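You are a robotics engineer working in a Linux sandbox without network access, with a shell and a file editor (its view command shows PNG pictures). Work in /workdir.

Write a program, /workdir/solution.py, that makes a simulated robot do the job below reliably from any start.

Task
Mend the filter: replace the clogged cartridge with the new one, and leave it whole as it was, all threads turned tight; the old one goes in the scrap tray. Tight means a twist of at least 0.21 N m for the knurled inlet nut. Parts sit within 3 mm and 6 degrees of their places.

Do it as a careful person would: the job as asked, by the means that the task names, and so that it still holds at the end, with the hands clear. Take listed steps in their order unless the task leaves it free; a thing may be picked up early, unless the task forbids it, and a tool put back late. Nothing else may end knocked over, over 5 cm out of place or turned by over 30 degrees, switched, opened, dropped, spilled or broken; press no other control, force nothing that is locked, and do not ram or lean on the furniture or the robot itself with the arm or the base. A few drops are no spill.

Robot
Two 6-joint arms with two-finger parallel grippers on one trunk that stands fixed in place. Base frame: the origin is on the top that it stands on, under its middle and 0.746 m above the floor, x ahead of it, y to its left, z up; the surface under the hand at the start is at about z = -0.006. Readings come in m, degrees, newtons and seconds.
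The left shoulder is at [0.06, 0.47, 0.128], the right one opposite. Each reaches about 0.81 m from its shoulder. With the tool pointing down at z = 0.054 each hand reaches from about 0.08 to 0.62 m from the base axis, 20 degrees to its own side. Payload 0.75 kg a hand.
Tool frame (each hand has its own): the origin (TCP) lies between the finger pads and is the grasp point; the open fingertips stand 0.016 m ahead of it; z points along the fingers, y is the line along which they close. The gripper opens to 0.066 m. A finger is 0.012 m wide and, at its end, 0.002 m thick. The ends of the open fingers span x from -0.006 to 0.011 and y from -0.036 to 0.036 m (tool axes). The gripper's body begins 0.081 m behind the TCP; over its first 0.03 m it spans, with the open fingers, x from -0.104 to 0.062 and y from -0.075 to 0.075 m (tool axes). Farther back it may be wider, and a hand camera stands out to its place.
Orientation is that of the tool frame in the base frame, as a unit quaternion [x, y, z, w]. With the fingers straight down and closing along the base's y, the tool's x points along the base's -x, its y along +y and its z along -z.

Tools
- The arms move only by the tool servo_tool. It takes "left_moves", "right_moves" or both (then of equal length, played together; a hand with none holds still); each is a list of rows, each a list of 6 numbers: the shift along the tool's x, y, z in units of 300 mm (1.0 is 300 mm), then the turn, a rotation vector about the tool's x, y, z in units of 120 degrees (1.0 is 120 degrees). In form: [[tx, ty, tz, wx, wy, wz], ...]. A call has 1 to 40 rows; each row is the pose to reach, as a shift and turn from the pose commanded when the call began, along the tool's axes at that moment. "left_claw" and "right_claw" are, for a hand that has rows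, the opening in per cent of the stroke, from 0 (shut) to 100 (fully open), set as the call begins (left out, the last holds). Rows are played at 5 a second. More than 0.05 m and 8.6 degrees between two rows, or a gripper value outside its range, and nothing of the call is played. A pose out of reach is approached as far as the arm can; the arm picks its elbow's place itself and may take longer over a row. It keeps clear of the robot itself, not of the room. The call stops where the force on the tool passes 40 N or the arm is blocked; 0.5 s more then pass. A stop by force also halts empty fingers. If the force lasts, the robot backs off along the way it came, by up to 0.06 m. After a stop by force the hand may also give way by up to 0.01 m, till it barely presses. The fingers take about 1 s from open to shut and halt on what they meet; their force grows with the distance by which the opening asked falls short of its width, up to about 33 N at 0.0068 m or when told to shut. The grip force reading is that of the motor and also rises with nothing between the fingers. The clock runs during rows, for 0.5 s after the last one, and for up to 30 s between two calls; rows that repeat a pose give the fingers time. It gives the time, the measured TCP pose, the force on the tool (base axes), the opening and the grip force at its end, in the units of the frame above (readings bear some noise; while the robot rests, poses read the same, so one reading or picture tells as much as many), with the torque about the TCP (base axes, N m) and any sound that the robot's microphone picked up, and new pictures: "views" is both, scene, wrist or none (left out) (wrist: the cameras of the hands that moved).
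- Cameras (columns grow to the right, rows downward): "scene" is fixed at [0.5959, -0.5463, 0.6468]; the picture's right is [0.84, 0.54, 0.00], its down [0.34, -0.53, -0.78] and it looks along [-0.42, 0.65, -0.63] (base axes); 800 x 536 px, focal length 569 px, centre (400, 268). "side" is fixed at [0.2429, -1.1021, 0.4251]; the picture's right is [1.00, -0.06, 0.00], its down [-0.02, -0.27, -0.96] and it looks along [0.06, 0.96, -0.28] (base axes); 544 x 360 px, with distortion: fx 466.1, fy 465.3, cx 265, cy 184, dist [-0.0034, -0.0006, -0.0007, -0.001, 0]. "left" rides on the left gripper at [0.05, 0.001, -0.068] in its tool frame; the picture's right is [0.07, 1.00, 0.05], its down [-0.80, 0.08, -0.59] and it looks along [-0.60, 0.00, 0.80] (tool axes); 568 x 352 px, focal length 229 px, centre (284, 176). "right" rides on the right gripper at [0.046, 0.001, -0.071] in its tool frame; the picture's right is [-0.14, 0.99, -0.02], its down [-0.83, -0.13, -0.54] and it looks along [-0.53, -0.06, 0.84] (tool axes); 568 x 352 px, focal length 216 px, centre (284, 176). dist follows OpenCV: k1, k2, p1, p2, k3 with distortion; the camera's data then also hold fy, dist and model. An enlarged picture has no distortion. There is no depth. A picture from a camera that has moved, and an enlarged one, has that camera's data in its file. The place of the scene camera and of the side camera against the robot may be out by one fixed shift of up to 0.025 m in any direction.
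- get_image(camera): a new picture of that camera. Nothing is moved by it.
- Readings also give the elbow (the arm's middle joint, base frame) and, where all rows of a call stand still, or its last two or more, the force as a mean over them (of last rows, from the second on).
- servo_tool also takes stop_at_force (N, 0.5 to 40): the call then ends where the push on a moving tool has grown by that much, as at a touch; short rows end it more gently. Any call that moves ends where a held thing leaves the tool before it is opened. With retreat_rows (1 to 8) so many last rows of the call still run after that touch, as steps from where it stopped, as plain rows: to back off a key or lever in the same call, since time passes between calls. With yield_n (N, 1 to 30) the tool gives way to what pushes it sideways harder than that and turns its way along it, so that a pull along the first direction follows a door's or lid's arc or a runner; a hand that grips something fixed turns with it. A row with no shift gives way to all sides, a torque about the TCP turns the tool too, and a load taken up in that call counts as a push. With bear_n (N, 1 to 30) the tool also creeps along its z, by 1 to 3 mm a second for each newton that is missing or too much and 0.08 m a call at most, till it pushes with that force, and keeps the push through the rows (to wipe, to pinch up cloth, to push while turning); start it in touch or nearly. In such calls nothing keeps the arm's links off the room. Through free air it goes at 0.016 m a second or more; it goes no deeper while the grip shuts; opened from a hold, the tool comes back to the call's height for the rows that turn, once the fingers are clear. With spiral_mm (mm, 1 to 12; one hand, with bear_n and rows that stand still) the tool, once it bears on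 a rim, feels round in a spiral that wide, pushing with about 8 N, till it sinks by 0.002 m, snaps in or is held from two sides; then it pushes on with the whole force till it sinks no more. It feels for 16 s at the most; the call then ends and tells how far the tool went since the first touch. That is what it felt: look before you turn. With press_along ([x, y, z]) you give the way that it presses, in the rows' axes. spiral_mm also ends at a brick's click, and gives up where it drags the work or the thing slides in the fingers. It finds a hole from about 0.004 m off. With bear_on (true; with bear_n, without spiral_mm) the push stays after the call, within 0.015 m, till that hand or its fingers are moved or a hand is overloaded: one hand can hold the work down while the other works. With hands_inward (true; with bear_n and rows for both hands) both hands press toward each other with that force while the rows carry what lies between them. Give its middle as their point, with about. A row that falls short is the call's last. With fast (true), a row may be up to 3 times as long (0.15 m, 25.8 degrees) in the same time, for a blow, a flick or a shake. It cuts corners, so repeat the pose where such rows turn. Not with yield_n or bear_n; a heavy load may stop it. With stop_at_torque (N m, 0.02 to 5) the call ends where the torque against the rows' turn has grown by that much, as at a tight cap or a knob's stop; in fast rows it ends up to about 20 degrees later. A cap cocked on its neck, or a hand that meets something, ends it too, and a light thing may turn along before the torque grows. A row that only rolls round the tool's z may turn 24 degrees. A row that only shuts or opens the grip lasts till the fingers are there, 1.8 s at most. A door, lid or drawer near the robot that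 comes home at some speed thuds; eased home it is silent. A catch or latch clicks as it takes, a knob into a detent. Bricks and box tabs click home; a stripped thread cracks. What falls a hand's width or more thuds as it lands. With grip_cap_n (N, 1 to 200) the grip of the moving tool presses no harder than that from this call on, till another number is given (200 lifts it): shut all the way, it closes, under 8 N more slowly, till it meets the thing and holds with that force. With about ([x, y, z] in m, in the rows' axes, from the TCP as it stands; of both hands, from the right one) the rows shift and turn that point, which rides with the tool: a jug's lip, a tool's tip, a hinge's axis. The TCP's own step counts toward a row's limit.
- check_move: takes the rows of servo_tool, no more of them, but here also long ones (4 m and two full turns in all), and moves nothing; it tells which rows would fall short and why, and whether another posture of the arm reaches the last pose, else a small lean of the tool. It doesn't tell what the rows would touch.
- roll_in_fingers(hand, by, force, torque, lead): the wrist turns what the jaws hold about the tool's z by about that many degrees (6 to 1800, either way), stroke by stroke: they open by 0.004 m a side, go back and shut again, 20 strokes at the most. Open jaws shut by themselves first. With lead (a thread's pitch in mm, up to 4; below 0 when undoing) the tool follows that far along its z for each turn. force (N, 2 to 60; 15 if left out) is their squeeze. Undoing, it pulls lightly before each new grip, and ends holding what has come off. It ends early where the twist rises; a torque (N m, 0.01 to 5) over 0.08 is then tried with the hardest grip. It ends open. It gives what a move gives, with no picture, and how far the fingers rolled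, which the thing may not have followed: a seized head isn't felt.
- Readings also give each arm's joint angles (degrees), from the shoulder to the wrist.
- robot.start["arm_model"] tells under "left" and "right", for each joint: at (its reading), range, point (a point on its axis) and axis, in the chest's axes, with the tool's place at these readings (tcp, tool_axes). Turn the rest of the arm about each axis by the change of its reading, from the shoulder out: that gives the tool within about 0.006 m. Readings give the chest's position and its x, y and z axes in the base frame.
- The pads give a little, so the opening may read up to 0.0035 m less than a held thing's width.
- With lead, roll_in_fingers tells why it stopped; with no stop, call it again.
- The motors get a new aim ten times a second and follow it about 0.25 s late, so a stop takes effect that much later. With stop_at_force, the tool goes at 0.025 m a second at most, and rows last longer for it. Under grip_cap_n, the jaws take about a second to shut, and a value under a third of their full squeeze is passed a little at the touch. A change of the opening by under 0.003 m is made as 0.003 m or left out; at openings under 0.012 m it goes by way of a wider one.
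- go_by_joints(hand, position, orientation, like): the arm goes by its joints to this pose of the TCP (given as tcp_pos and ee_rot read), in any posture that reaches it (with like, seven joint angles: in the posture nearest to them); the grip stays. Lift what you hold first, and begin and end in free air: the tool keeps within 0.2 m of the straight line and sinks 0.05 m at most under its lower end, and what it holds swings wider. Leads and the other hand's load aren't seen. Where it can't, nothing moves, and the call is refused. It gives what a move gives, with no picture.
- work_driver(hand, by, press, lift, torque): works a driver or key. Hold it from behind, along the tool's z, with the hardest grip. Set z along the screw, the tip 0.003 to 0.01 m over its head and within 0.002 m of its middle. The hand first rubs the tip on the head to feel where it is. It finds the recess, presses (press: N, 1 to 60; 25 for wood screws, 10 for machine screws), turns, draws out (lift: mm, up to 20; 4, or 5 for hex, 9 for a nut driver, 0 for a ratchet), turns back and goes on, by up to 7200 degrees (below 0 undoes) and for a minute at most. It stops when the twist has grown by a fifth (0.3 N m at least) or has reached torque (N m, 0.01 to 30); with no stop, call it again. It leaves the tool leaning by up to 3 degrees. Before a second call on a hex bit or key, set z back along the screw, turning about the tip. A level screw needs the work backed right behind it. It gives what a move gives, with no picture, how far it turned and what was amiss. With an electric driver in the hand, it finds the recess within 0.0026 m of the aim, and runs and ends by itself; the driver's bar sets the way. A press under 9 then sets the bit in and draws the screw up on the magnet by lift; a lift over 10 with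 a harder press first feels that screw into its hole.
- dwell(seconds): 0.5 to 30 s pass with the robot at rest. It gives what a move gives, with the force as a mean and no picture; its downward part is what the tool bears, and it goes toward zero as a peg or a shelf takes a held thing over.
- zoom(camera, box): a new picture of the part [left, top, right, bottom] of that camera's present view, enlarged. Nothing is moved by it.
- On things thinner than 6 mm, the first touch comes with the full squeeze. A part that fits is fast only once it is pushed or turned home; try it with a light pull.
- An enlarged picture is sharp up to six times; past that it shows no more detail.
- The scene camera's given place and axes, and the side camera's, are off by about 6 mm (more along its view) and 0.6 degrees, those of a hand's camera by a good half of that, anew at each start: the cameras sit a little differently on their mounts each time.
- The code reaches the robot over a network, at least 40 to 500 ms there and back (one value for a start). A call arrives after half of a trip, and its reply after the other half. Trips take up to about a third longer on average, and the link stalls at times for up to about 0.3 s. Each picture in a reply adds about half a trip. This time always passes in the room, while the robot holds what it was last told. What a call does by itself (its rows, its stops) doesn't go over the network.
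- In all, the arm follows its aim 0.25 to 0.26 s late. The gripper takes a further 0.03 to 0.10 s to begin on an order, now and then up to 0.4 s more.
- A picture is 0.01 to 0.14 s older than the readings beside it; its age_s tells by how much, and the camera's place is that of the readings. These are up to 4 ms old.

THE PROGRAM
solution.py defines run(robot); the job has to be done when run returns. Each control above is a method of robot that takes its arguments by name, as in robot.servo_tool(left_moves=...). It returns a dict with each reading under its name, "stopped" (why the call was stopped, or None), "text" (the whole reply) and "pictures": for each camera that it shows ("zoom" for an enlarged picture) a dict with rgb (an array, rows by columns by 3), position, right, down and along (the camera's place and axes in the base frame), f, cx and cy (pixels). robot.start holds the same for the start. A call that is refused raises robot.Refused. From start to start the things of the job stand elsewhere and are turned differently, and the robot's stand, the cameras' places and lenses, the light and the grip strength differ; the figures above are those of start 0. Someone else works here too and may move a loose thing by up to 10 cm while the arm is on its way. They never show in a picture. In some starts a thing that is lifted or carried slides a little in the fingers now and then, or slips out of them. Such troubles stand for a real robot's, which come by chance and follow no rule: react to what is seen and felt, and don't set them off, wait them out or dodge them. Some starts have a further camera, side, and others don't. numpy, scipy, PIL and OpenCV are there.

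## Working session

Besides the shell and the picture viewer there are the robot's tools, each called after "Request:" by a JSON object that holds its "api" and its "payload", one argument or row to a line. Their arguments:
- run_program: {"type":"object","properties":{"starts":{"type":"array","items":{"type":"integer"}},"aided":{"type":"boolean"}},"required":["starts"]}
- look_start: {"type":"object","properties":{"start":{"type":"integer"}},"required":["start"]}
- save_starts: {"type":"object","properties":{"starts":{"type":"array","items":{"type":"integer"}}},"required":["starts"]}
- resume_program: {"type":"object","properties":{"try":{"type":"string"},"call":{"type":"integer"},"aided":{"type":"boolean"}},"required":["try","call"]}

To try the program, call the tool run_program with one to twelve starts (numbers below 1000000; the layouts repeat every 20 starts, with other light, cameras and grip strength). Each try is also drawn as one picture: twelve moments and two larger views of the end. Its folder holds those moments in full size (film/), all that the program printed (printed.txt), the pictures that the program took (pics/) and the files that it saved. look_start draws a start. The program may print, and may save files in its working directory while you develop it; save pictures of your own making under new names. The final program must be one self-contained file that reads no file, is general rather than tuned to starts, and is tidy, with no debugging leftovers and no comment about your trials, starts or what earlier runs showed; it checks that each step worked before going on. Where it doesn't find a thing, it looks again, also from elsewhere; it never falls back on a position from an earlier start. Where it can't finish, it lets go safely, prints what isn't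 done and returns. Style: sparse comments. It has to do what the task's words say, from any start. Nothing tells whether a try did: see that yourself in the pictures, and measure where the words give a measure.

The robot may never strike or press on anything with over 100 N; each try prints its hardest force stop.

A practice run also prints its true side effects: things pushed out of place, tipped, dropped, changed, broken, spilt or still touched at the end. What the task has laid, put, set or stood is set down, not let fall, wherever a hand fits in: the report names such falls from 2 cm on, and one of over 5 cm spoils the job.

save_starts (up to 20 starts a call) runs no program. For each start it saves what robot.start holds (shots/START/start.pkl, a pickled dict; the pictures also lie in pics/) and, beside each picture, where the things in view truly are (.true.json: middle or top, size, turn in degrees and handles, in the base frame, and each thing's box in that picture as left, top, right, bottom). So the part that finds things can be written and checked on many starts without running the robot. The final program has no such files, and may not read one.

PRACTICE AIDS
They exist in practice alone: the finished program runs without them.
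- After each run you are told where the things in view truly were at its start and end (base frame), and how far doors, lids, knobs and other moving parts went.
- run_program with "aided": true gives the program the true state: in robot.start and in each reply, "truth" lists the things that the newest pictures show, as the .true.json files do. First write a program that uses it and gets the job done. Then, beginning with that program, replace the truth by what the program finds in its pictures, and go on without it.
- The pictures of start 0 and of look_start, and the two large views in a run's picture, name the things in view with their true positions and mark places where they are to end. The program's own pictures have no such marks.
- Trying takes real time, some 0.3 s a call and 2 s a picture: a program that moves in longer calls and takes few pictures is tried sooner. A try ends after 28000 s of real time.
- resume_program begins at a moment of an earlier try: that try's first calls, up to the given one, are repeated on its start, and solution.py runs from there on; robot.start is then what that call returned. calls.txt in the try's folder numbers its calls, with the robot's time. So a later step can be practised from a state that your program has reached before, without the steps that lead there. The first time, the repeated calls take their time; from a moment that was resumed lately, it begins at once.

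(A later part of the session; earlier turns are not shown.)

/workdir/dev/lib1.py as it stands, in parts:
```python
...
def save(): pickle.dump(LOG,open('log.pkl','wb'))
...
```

View /tmp/check_93_98.png

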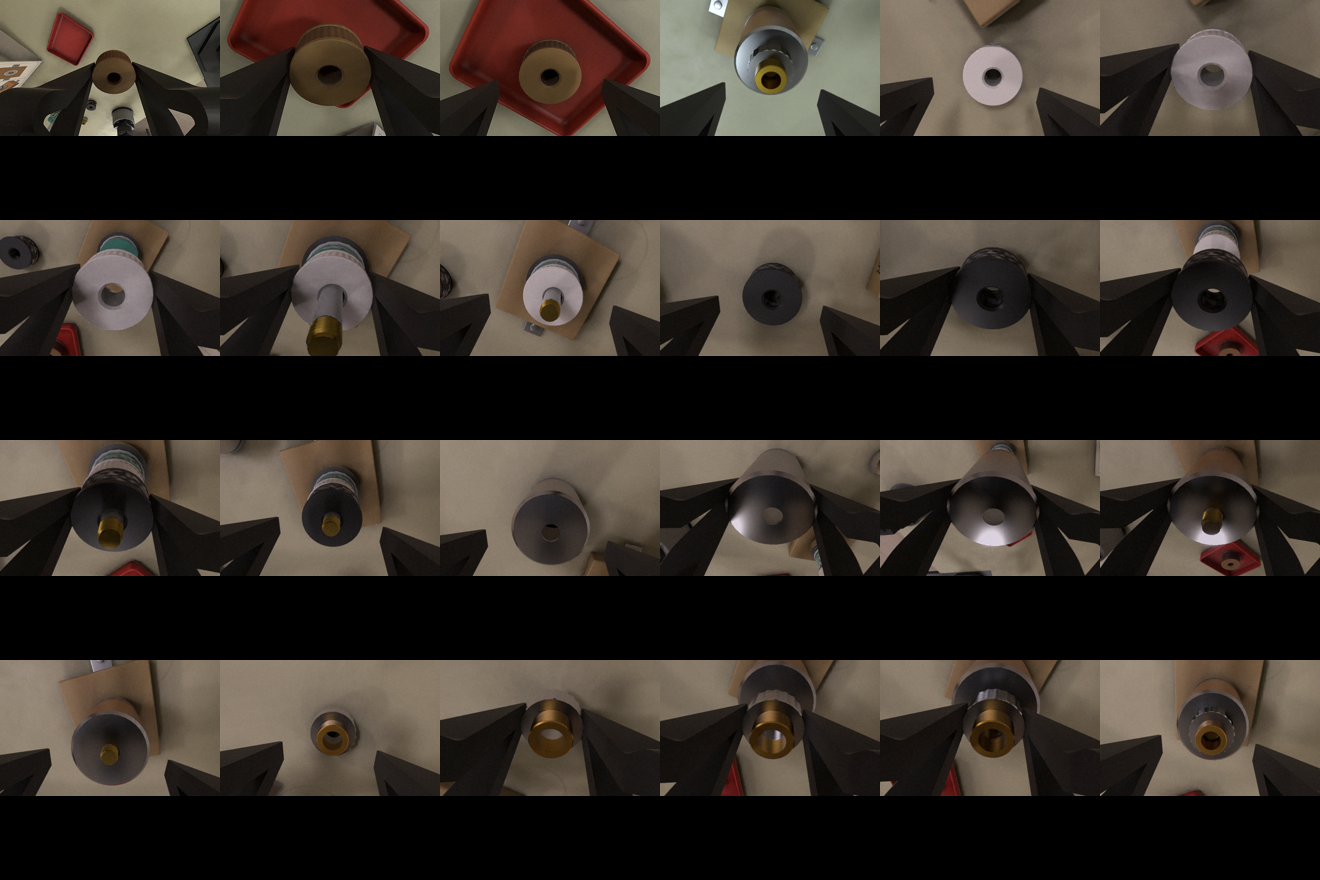

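Request:
{"api": "run_program", "payload": {
  "starts": [99,100,101,102,103,104,105,106,250007,431212,777775,909118]
}}

```text
start 99: the program ran to its end; ended at 896 s after 478 calls; force stops 0; side effects: none; picture: runs/028_start99/film.png
truly, at the start (base frame, m): new cartridge middle [0.09, 0.087, 0.006], turned 93.0 degrees; filter shell middle [0.218, 0.052, 0.074], turned -84.0 degrees; knurled inlet nut middle [0.218, 0.052, 0.129], turned 168.0 degrees; scrap top [0.205, -0.195, -0.002], turned 98.0 degrees; leaflet middle [0.484, 0.085, 0.131], turned -79.0 degrees; scrap tray middle [0.205, -0.195, 0.005], turned 98.0 degrees
truly, at the end (base frame, m): new cartridge middle [0.219, 0.052, 0.074], turned 12.0 degrees; filter shell middle [0.219, 0.052, 0.074], turned -94.0 degrees; knurled inlet nut middle [0.218, 0.052, 0.126], turned -15.0 degrees; clogged cartridge middle [0.208, -0.193, 0.009], turned -94.0 degrees; scrap top [0.205, -0.195, -0.002], turned 98.0 degrees; scrap tray middle [0.205, -0.195, 0.005], turned 98.0 degrees; leaflet middle [0.484, 0.085, 0.131], turned -79.0 degrees
The filter is mended; the nut took 0.42 N m.

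start 100: the program ran to its end; ended at 805 s after 440 calls; force stops 0; side effects: none; picture: runs/028_start100/film.png
truly, at the start (base frame, m): new cartridge middle [0.271, 0.016, 0.005], turned 84.0 degrees; filter shell middle [0.294, 0.15, 0.073], turned -82.0 degrees; knurled inlet nut middle [0.294, 0.15, 0.126], turned 91.0 degrees; scrap top [0.4, -0.15, -0.003], turned -86.0 degrees; leaflet middle [0.517, 0.198, 0.135], turned -71.0 degrees; scrap tray middle [0.4, -0.15, 0.004], turned -86.0 degrees
truly, at the end (base frame, m): new cartridge middle [0.295, 0.15, 0.073], turned 94.0 degrees; filter shell middle [0.295, 0.15, 0.073], turned -74.0 degrees; knurled inlet nut middle [0.294, 0.15, 0.125], turned -47.0 degrees; clogged cartridge middle [0.401, -0.145, 0.009], turned -132.0 degrees; scrap top [0.4, -0.15, -0.003], turned -86.0 degrees; scrap tray middle [0.4, -0.15, 0.004], turned -86.0 degrees; leaflet middle [0.517, 0.198, 0.135], turned -71.0 degrees
The filter is mended; the nut took 0.41 N m.

start 101: the program ran to its end; ended at 795 s after 444 calls; force stops 0; side effects: none; picture: runs/028_start101/film.png
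truly, at the start (base frame, m): new cartridge middle [0.101, -0.025, 0.006], turned 69.0 degrees; filter shell middle [0.254, 0.14, 0.075], turned -93.0 degrees; knurled inlet nut middle [0.254, 0.14, 0.131], turned -173.0 degrees; scrap top [0.272, -0.014, -0.002], turned -77.0 degrees; leaflet middle [0.499, 0.146, 0.125], turned -80.0 degrees; scrap tray middle [0.272, -0.014, 0.005], turned -77.0 degrees
truly, at the end (base frame, m): mineral cartridge middle [0.254, 0.14, 0.052], turned -93.0 degrees; new cartridge middle [0.255, 0.139, 0.075], turned -21.0 degrees; filter shell middle [0.255, 0.139, 0.075], turned -123.0 degrees; knurled inlet nut middle [0.254, 0.14, 0.128], turned -76.0 degrees; clogged cartridge middle [0.276, -0.02, 0.01], turned -103.0 degrees; scrap top [0.272, -0.014, -0.002], turned -77.0 degrees; leaflet middle [0.499, 0.146, 0.125], turned -80.0 degrees
The filter is mended; the nut took 0.42 N m.

start 102: the program ran to its end; ended at 900 s after 490 calls; force stops 0; side effects: none; picture: runs/028_start102/film.png
truly, at the start (base frame, m): new cartridge middle [0.206, -0.029, 0.005], turned -155.0 degrees; filter shell middle [0.198, 0.158, 0.077], turned -82.0 degrees; knurled inlet nut middle [0.198, 0.158, 0.131], turned -82.0 degrees; scrap top [0.285, -0.142, -0.003], turned -87.0 degrees; leaflet middle [0.458, 0.111, 0.127], turned -88.0 degrees; scrap tray middle [0.285, -0.142, 0.003], turned -87.0 degrees
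truly, at the end (base frame, m): new cartridge middle [0.198, 0.157, 0.077], turned -154.0 degrees; filter shell middle [0.198, 0.157, 0.077], turned -63.0 degrees; knurled inlet nut middle [0.198, 0.158, 0.131], turned -114.0 degrees; clogged cartridge middle [0.288, -0.137, 0.009], turned -72.0 degrees; scrap top [0.285, -0.142, -0.003], turned -87.0 degrees; scrap tray middle [0.285, -0.142, 0.003], turned -87.0 degrees; leaflet middle [0.458, 0.111, 0.127], turned -88.0 degrees
The filter is mended; the nut took 0.40 N m.

start 103: the program ran to its end; ended at 933 s after 511 calls; force stops 0; side effects: none; picture: runs/028_start103/film.png
truly, at the start (base frame, m): new cartridge middle [0.197, -0.007, 0.005], turned -16.0 degrees; filter shell middle [0.134, -0.115, 0.074], turned 79.0 degrees; knurled inlet nut middle [0.134, -0.115, 0.127], turned 79.0 degrees; scrap top [0.144, 0.191, -0.003], turned 70.0 degrees; scrap tray middle [0.144, 0.191, 0.004], turned 70.0 degrees
truly, at the end (base frame, m): new cartridge middle [0.134, -0.115, 0.074], turned -25.0 degrees; filter shell middle [0.134, -0.115, 0.074], turned 89.0 degrees; knurled inlet nut middle [0.134, -0.115, 0.127], turned 40.0 degrees; clogged cartridge middle [0.142, 0.187, 0.009], turned 50.0 degrees; scrap top [0.144, 0.191, -0.003], turned 70.0 degrees; scrap tray middle [0.144, 0.191, 0.004], turned 70.0 degrees
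The filter is mended; the nut took 0.41 N m.

start 104: the program ran to its end; ended at 844 s after 431 calls; force stops 0; side effects: none; picture: runs/028_start104/film.png
truly, at the start (base frame, m): new cartridge middle [0.356, -0.061, 0.004], turned 28.0 degrees; filter shell middle [0.268, 0.108, 0.073], turned -87.0 degrees; knurled inlet nut middle [0.268, 0.108, 0.127], turned -115.0 degrees; scrap top [0.216, -0.042, -0.003], turned 156.0 degrees; scrap tray middle [0.216, -0.042, 0.003], turned 156.0 degrees; leaflet middle [0.588, 0.027, 0.125], turned -86.0 degrees
truly, at the end (base frame, m): new cartridge middle [0.268, 0.107, 0.073], turned 27.0 degrees; carbon cartridge middle [0.268, 0.107, 0.096], turned -97.0 degrees; filter shell middle [0.268, 0.108, 0.073], turned -83.0 degrees; knurled inlet nut middle [0.268, 0.108, 0.126], turned -150.0 degrees; clogged cartridge middle [0.218, -0.049, 0.008], turned -97.0 degrees; scrap top [0.216, -0.042, -0.003], turned 156.0 degrees
The filter is mended; the nut took 0.39 N m.

start 105: the program ran to its end; ended at 798 s after 444 calls; force stops 0; side effects: none; picture: runs/028_start105/film.png
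truly, at the start (base frame, m): new cartridge middle [0.34, 0.252, 0.012], turned 150.0 degrees; filter shell middle [0.281, 0.135, 0.084], turned -94.0 degrees; knurled inlet nut middle [0.281, 0.135, 0.141], turned -31.0 degrees; scrap top [0.26, -0.021, 0.004], turned -160.0 degrees; leaflet middle [0.492, -0.018, 0.133], turned -91.0 degrees
truly, at the end (base frame, m): new cartridge middle [0.281, 0.134, 0.084], turned 170.0 degrees; filter shell middle [0.281, 0.134, 0.084], turned -94.0 degrees; knurled inlet nut middle [0.281, 0.135, 0.139], turned -12.0 degrees; clogged cartridge middle [0.263, -0.025, 0.016], turned -110.0 degrees; scrap top [0.26, -0.021, 0.004], turned -160.0 degrees
the carbon cartridge is not where it was
the nut slipped out of the fingers
The filter is mended; the nut took 0.45 N m.

start 106: the program ran to its end; ended at 852 s after 454 calls; force stops 0; side effects: none; picture: runs/028_start106/film.png
truly, at the start (base frame, m): new cartridge middle [0.262, 0.133, 0.003], turned -5.0 degrees; filter shell middle [0.139, 0.086, 0.073], turned -83.0 degrees; knurled inlet nut middle [0.139, 0.086, 0.128], turned -95.0 degrees; scrap top [0.204, -0.135, -0.005], turned -28.0 degrees; leaflet middle [0.455, 0.186, 0.116], turned -82.0 degrees; scrap tray middle [0.204, -0.135, 0.002], turned -28.0 degrees
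truly, at the end (base frame, m): new cartridge middle [0.139, 0.085, 0.073], turned -65.0 degrees; filter shell middle [0.139, 0.086, 0.073], turned -63.0 degrees; knurled inlet nut middle [0.139, 0.086, 0.127], turned -174.0 degrees; clogged cartridge middle [0.203, -0.132, 0.007], turned 169.0 degrees; scrap top [0.204, -0.135, -0.005], turned -28.0 degrees; leaflet middle [0.455, 0.186, 0.116], turned -82.0 degrees; scrap tray middle [0.204, -0.135, 0.002], turned -28.0 degrees
The filter is mended; the nut took 0.39 N m.

start 250007: the program ran to its end; ended at 863 s after 454 calls; force stops 0; side effects: none; picture: runs/028_start250007/film.png
truly, at the start (base frame, m): new cartridge middle [0.234, 0.029, 0.007], turned 160.0 degrees; filter shell middle [0.277, 0.137, 0.08], turned -84.0 degrees; knurled inlet nut middle [0.277, 0.137, 0.136], turned -161.0 degrees; scrap top [0.358, -0.105, -0.001], turned -174.0 degrees; scrap tray middle [0.358, -0.105, 0.006], turned -174.0 degrees; leaflet middle [0.616, 0.074, 0.134], turned -82.0 degrees
truly, at the end (base frame, m): new cartridge middle [0.277, 0.136, 0.08], turned -170.0 degrees; filter shell middle [0.277, 0.136, 0.08], turned -60.0 degrees; knurled inlet nut middle [0.277, 0.137, 0.135], turned -108.0 degrees; clogged cartridge middle [0.36, -0.103, 0.011], turned -107.0 degrees; scrap top [0.358, -0.105, -0.001], turned -174.0 degrees; scrap tray middle [0.358, -0.105, 0.006], turned -174.0 degrees
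The filter is mended; the nut took 0.42 N m.

start 431212: the program ran to its end; ended at 829 s after 479 calls; force stops 0; side effects: none; picture: runs/028_start431212/film.png
truly, at the start (base frame, m): new cartridge middle [0.08, -0.072, 0.004], turned -124.0 degrees; filter shell middle [0.269, -0.002, 0.073], turned -95.0 degrees; knurled inlet nut middle [0.269, -0.002, 0.127], turned 104.0 degrees; scrap top [0.317, -0.288, -0.004], turned -86.0 degrees; scrap tray middle [0.317, -0.288, 0.003], turned -86.0 degrees
truly, at the end (base frame, m): new cartridge middle [0.269, -0.002, 0.073], turned 40.0 degrees; filter shell middle [0.269, -0.002, 0.073], turned -125.0 degrees; knurled inlet nut middle [0.269, -0.002, 0.126], turned -41.0 degrees; clogged cartridge middle [0.319, -0.285, 0.007], turned -164.0 degrees; scrap top [0.317, -0.288, -0.004], turned -86.0 degrees; scrap tray middle [0.317, -0.288, 0.003], turned -86.0 degrees
The filter is mended; the nut took 0.47 N m.

start 777775: the program ran to its end; ended at 1116 s after 487 calls; force stops 0; side effects: none; picture: runs/028_start777775/film.png
truly, at the start (base frame, m): new cartridge middle [0.222, -0.014, 0.01], turned -44.0 degrees; filter shell middle [0.34, 0.011, 0.081], turned -98.0 degrees; knurled inlet nut middle [0.34, 0.011, 0.135], turned -98.0 degrees; scrap top [0.327, -0.22, 0.003], turned -46.0 degrees; scrap tray middle [0.327, -0.22, 0.009], turned -46.0 degrees; leaflet middle [0.628, -0.121, 0.123], turned -80.0 degrees
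truly, at the end (base frame, m): new cartridge middle [0.34, 0.01, 0.081], turned -79.0 degrees; filter shell middle [0.34, 0.011, 0.081], turned -108.0 degrees; knurled inlet nut middle [0.34, 0.011, 0.135], turned -106.0 degrees; clogged cartridge middle [0.325, -0.218, 0.014], turned -169.0 degrees; scrap top [0.327, -0.22, 0.003], turned -46.0 degrees; scrap tray middle [0.327, -0.22, 0.009], turned -46.0 degrees
The filter is mended; the nut took 0.41 N m.

start 909118: the program ran to its end; ended at 808 s after 458 calls; force stops 0; side effects: none; picture: runs/028_start909118/film.png
truly, at the start (base frame, m): new cartridge middle [0.352, 0.053, 0.011], turned -94.0 degrees; filter shell middle [0.264, 0.105, 0.082], turned -81.0 degrees; knurled inlet nut middle [0.264, 0.105, 0.136], turned 159.0 degrees; scrap top [0.264, -0.116, 0.003], turned -54.0 degrees; scrap tray middle [0.264, -0.116, 0.01], turned -54.0 degrees; leaflet middle [0.522, 0.25, 0.122], turned -75.0 degrees
truly, at the end (base frame, m): new cartridge middle [0.264, 0.104, 0.082], turned -125.0 degrees; filter shell middle [0.264, 0.104, 0.082], turned -91.0 degrees; knurled inlet nut middle [0.264, 0.105, 0.135], turned -122.0 degrees; clogged cartridge middle [0.265, -0.115, 0.015], turned -121.0 degrees; scrap top [0.264, -0.116, 0.003], turned -54.0 degrees; leaflet middle [0.522, 0.25, 0.122], turned -75.0 degrees; scrap tray middle [0.264, -0.116, 0.01], turned -54.0 degrees
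the carbon cartridge is not where it was
The filter is mended; the nut took 0.39 N m.
```

```bash
cd /workdir && cmp solution.py runs/028_start99/solution.py && cmp solution.py clean.py && echo same && cat runs/02[78]_*/printed.txt | sort | uniq -c && python3 - <<'EOF'
from PIL import Image, ImageDraw
import glob
ds=sorted(glob.glob('runs/02[78]_*'))
W=Image.new('RGB',(1600,1500))
for i,d in enumerate(ds):
    im=Image.open(sorted(glob.glob(d+'/film/*.png'))[-1]).convert('RGB').resize((400,250))
    ImageDraw.Draw(im).text((16,4),d.split('_')[1],fill='yellow'); W.paste(im,(i%4*400,i//4*250))
W.save('/tmp/ends_027_028.png')
EOF
```

```text
same
      5 The filter is mended; the nut took 0.39 N m.
      5 The filter is mended; the nut took 0.40 N m.
      6 The filter is mended; the nut took 0.41 N m.
      5 The filter is mended; the nut took 0.42 N m.
      1 The filter is mended; the nut took 0.43 N m.
      1 The filter is mended; the nut took 0.45 N m.
      1 The filter is mended; the nut took 0.47 N m.
      2 the carbon cartridge is not where it was
      1 the carbon cartridge slipped out of the fingers
      1 the nut is not where it was
      4 the nut slipped out of the fingers
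      1 the right camera did not make out the cartridge
      1 the shell is not where it was
```

View /tmp/ends_027_028.png

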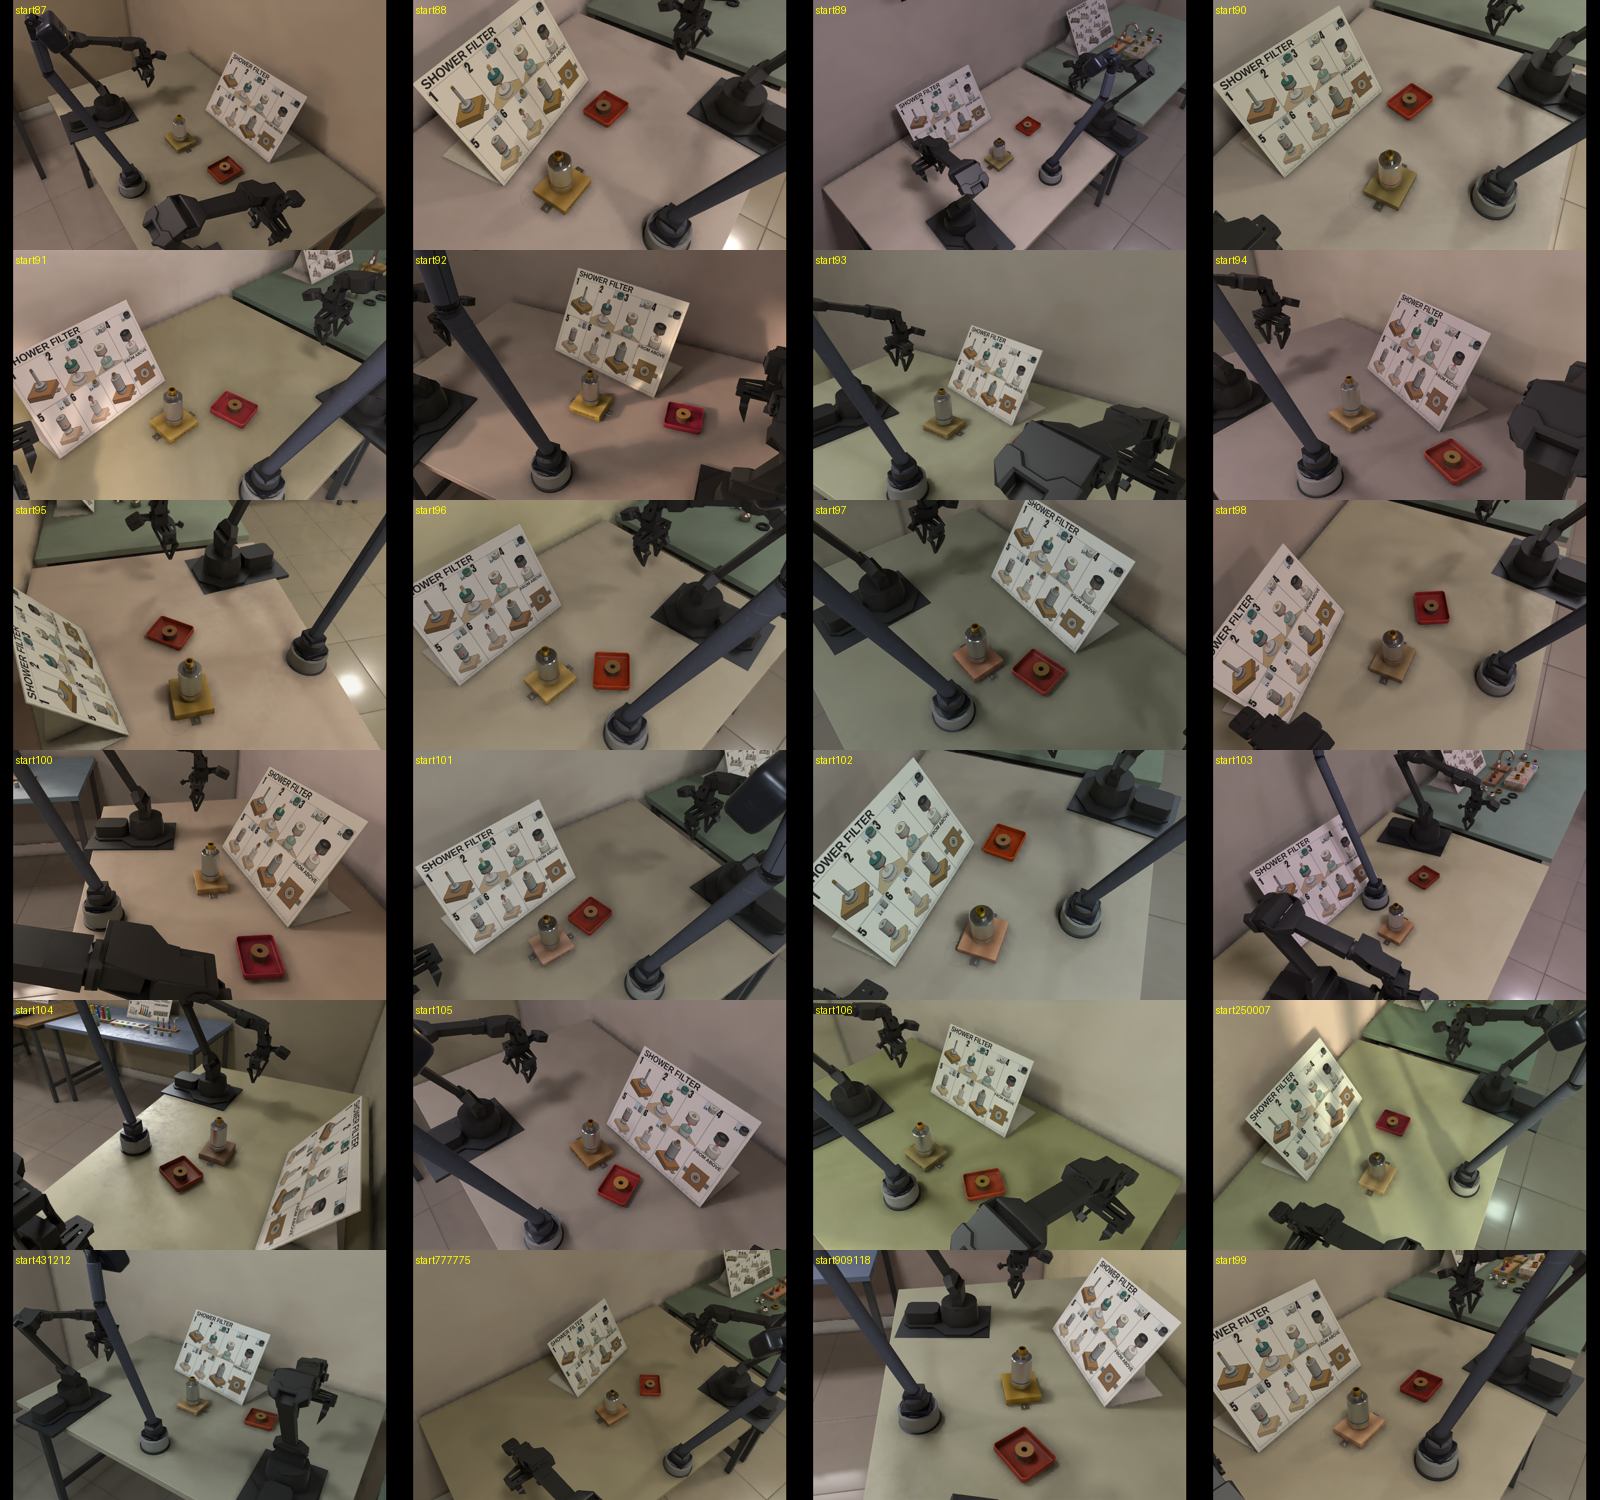

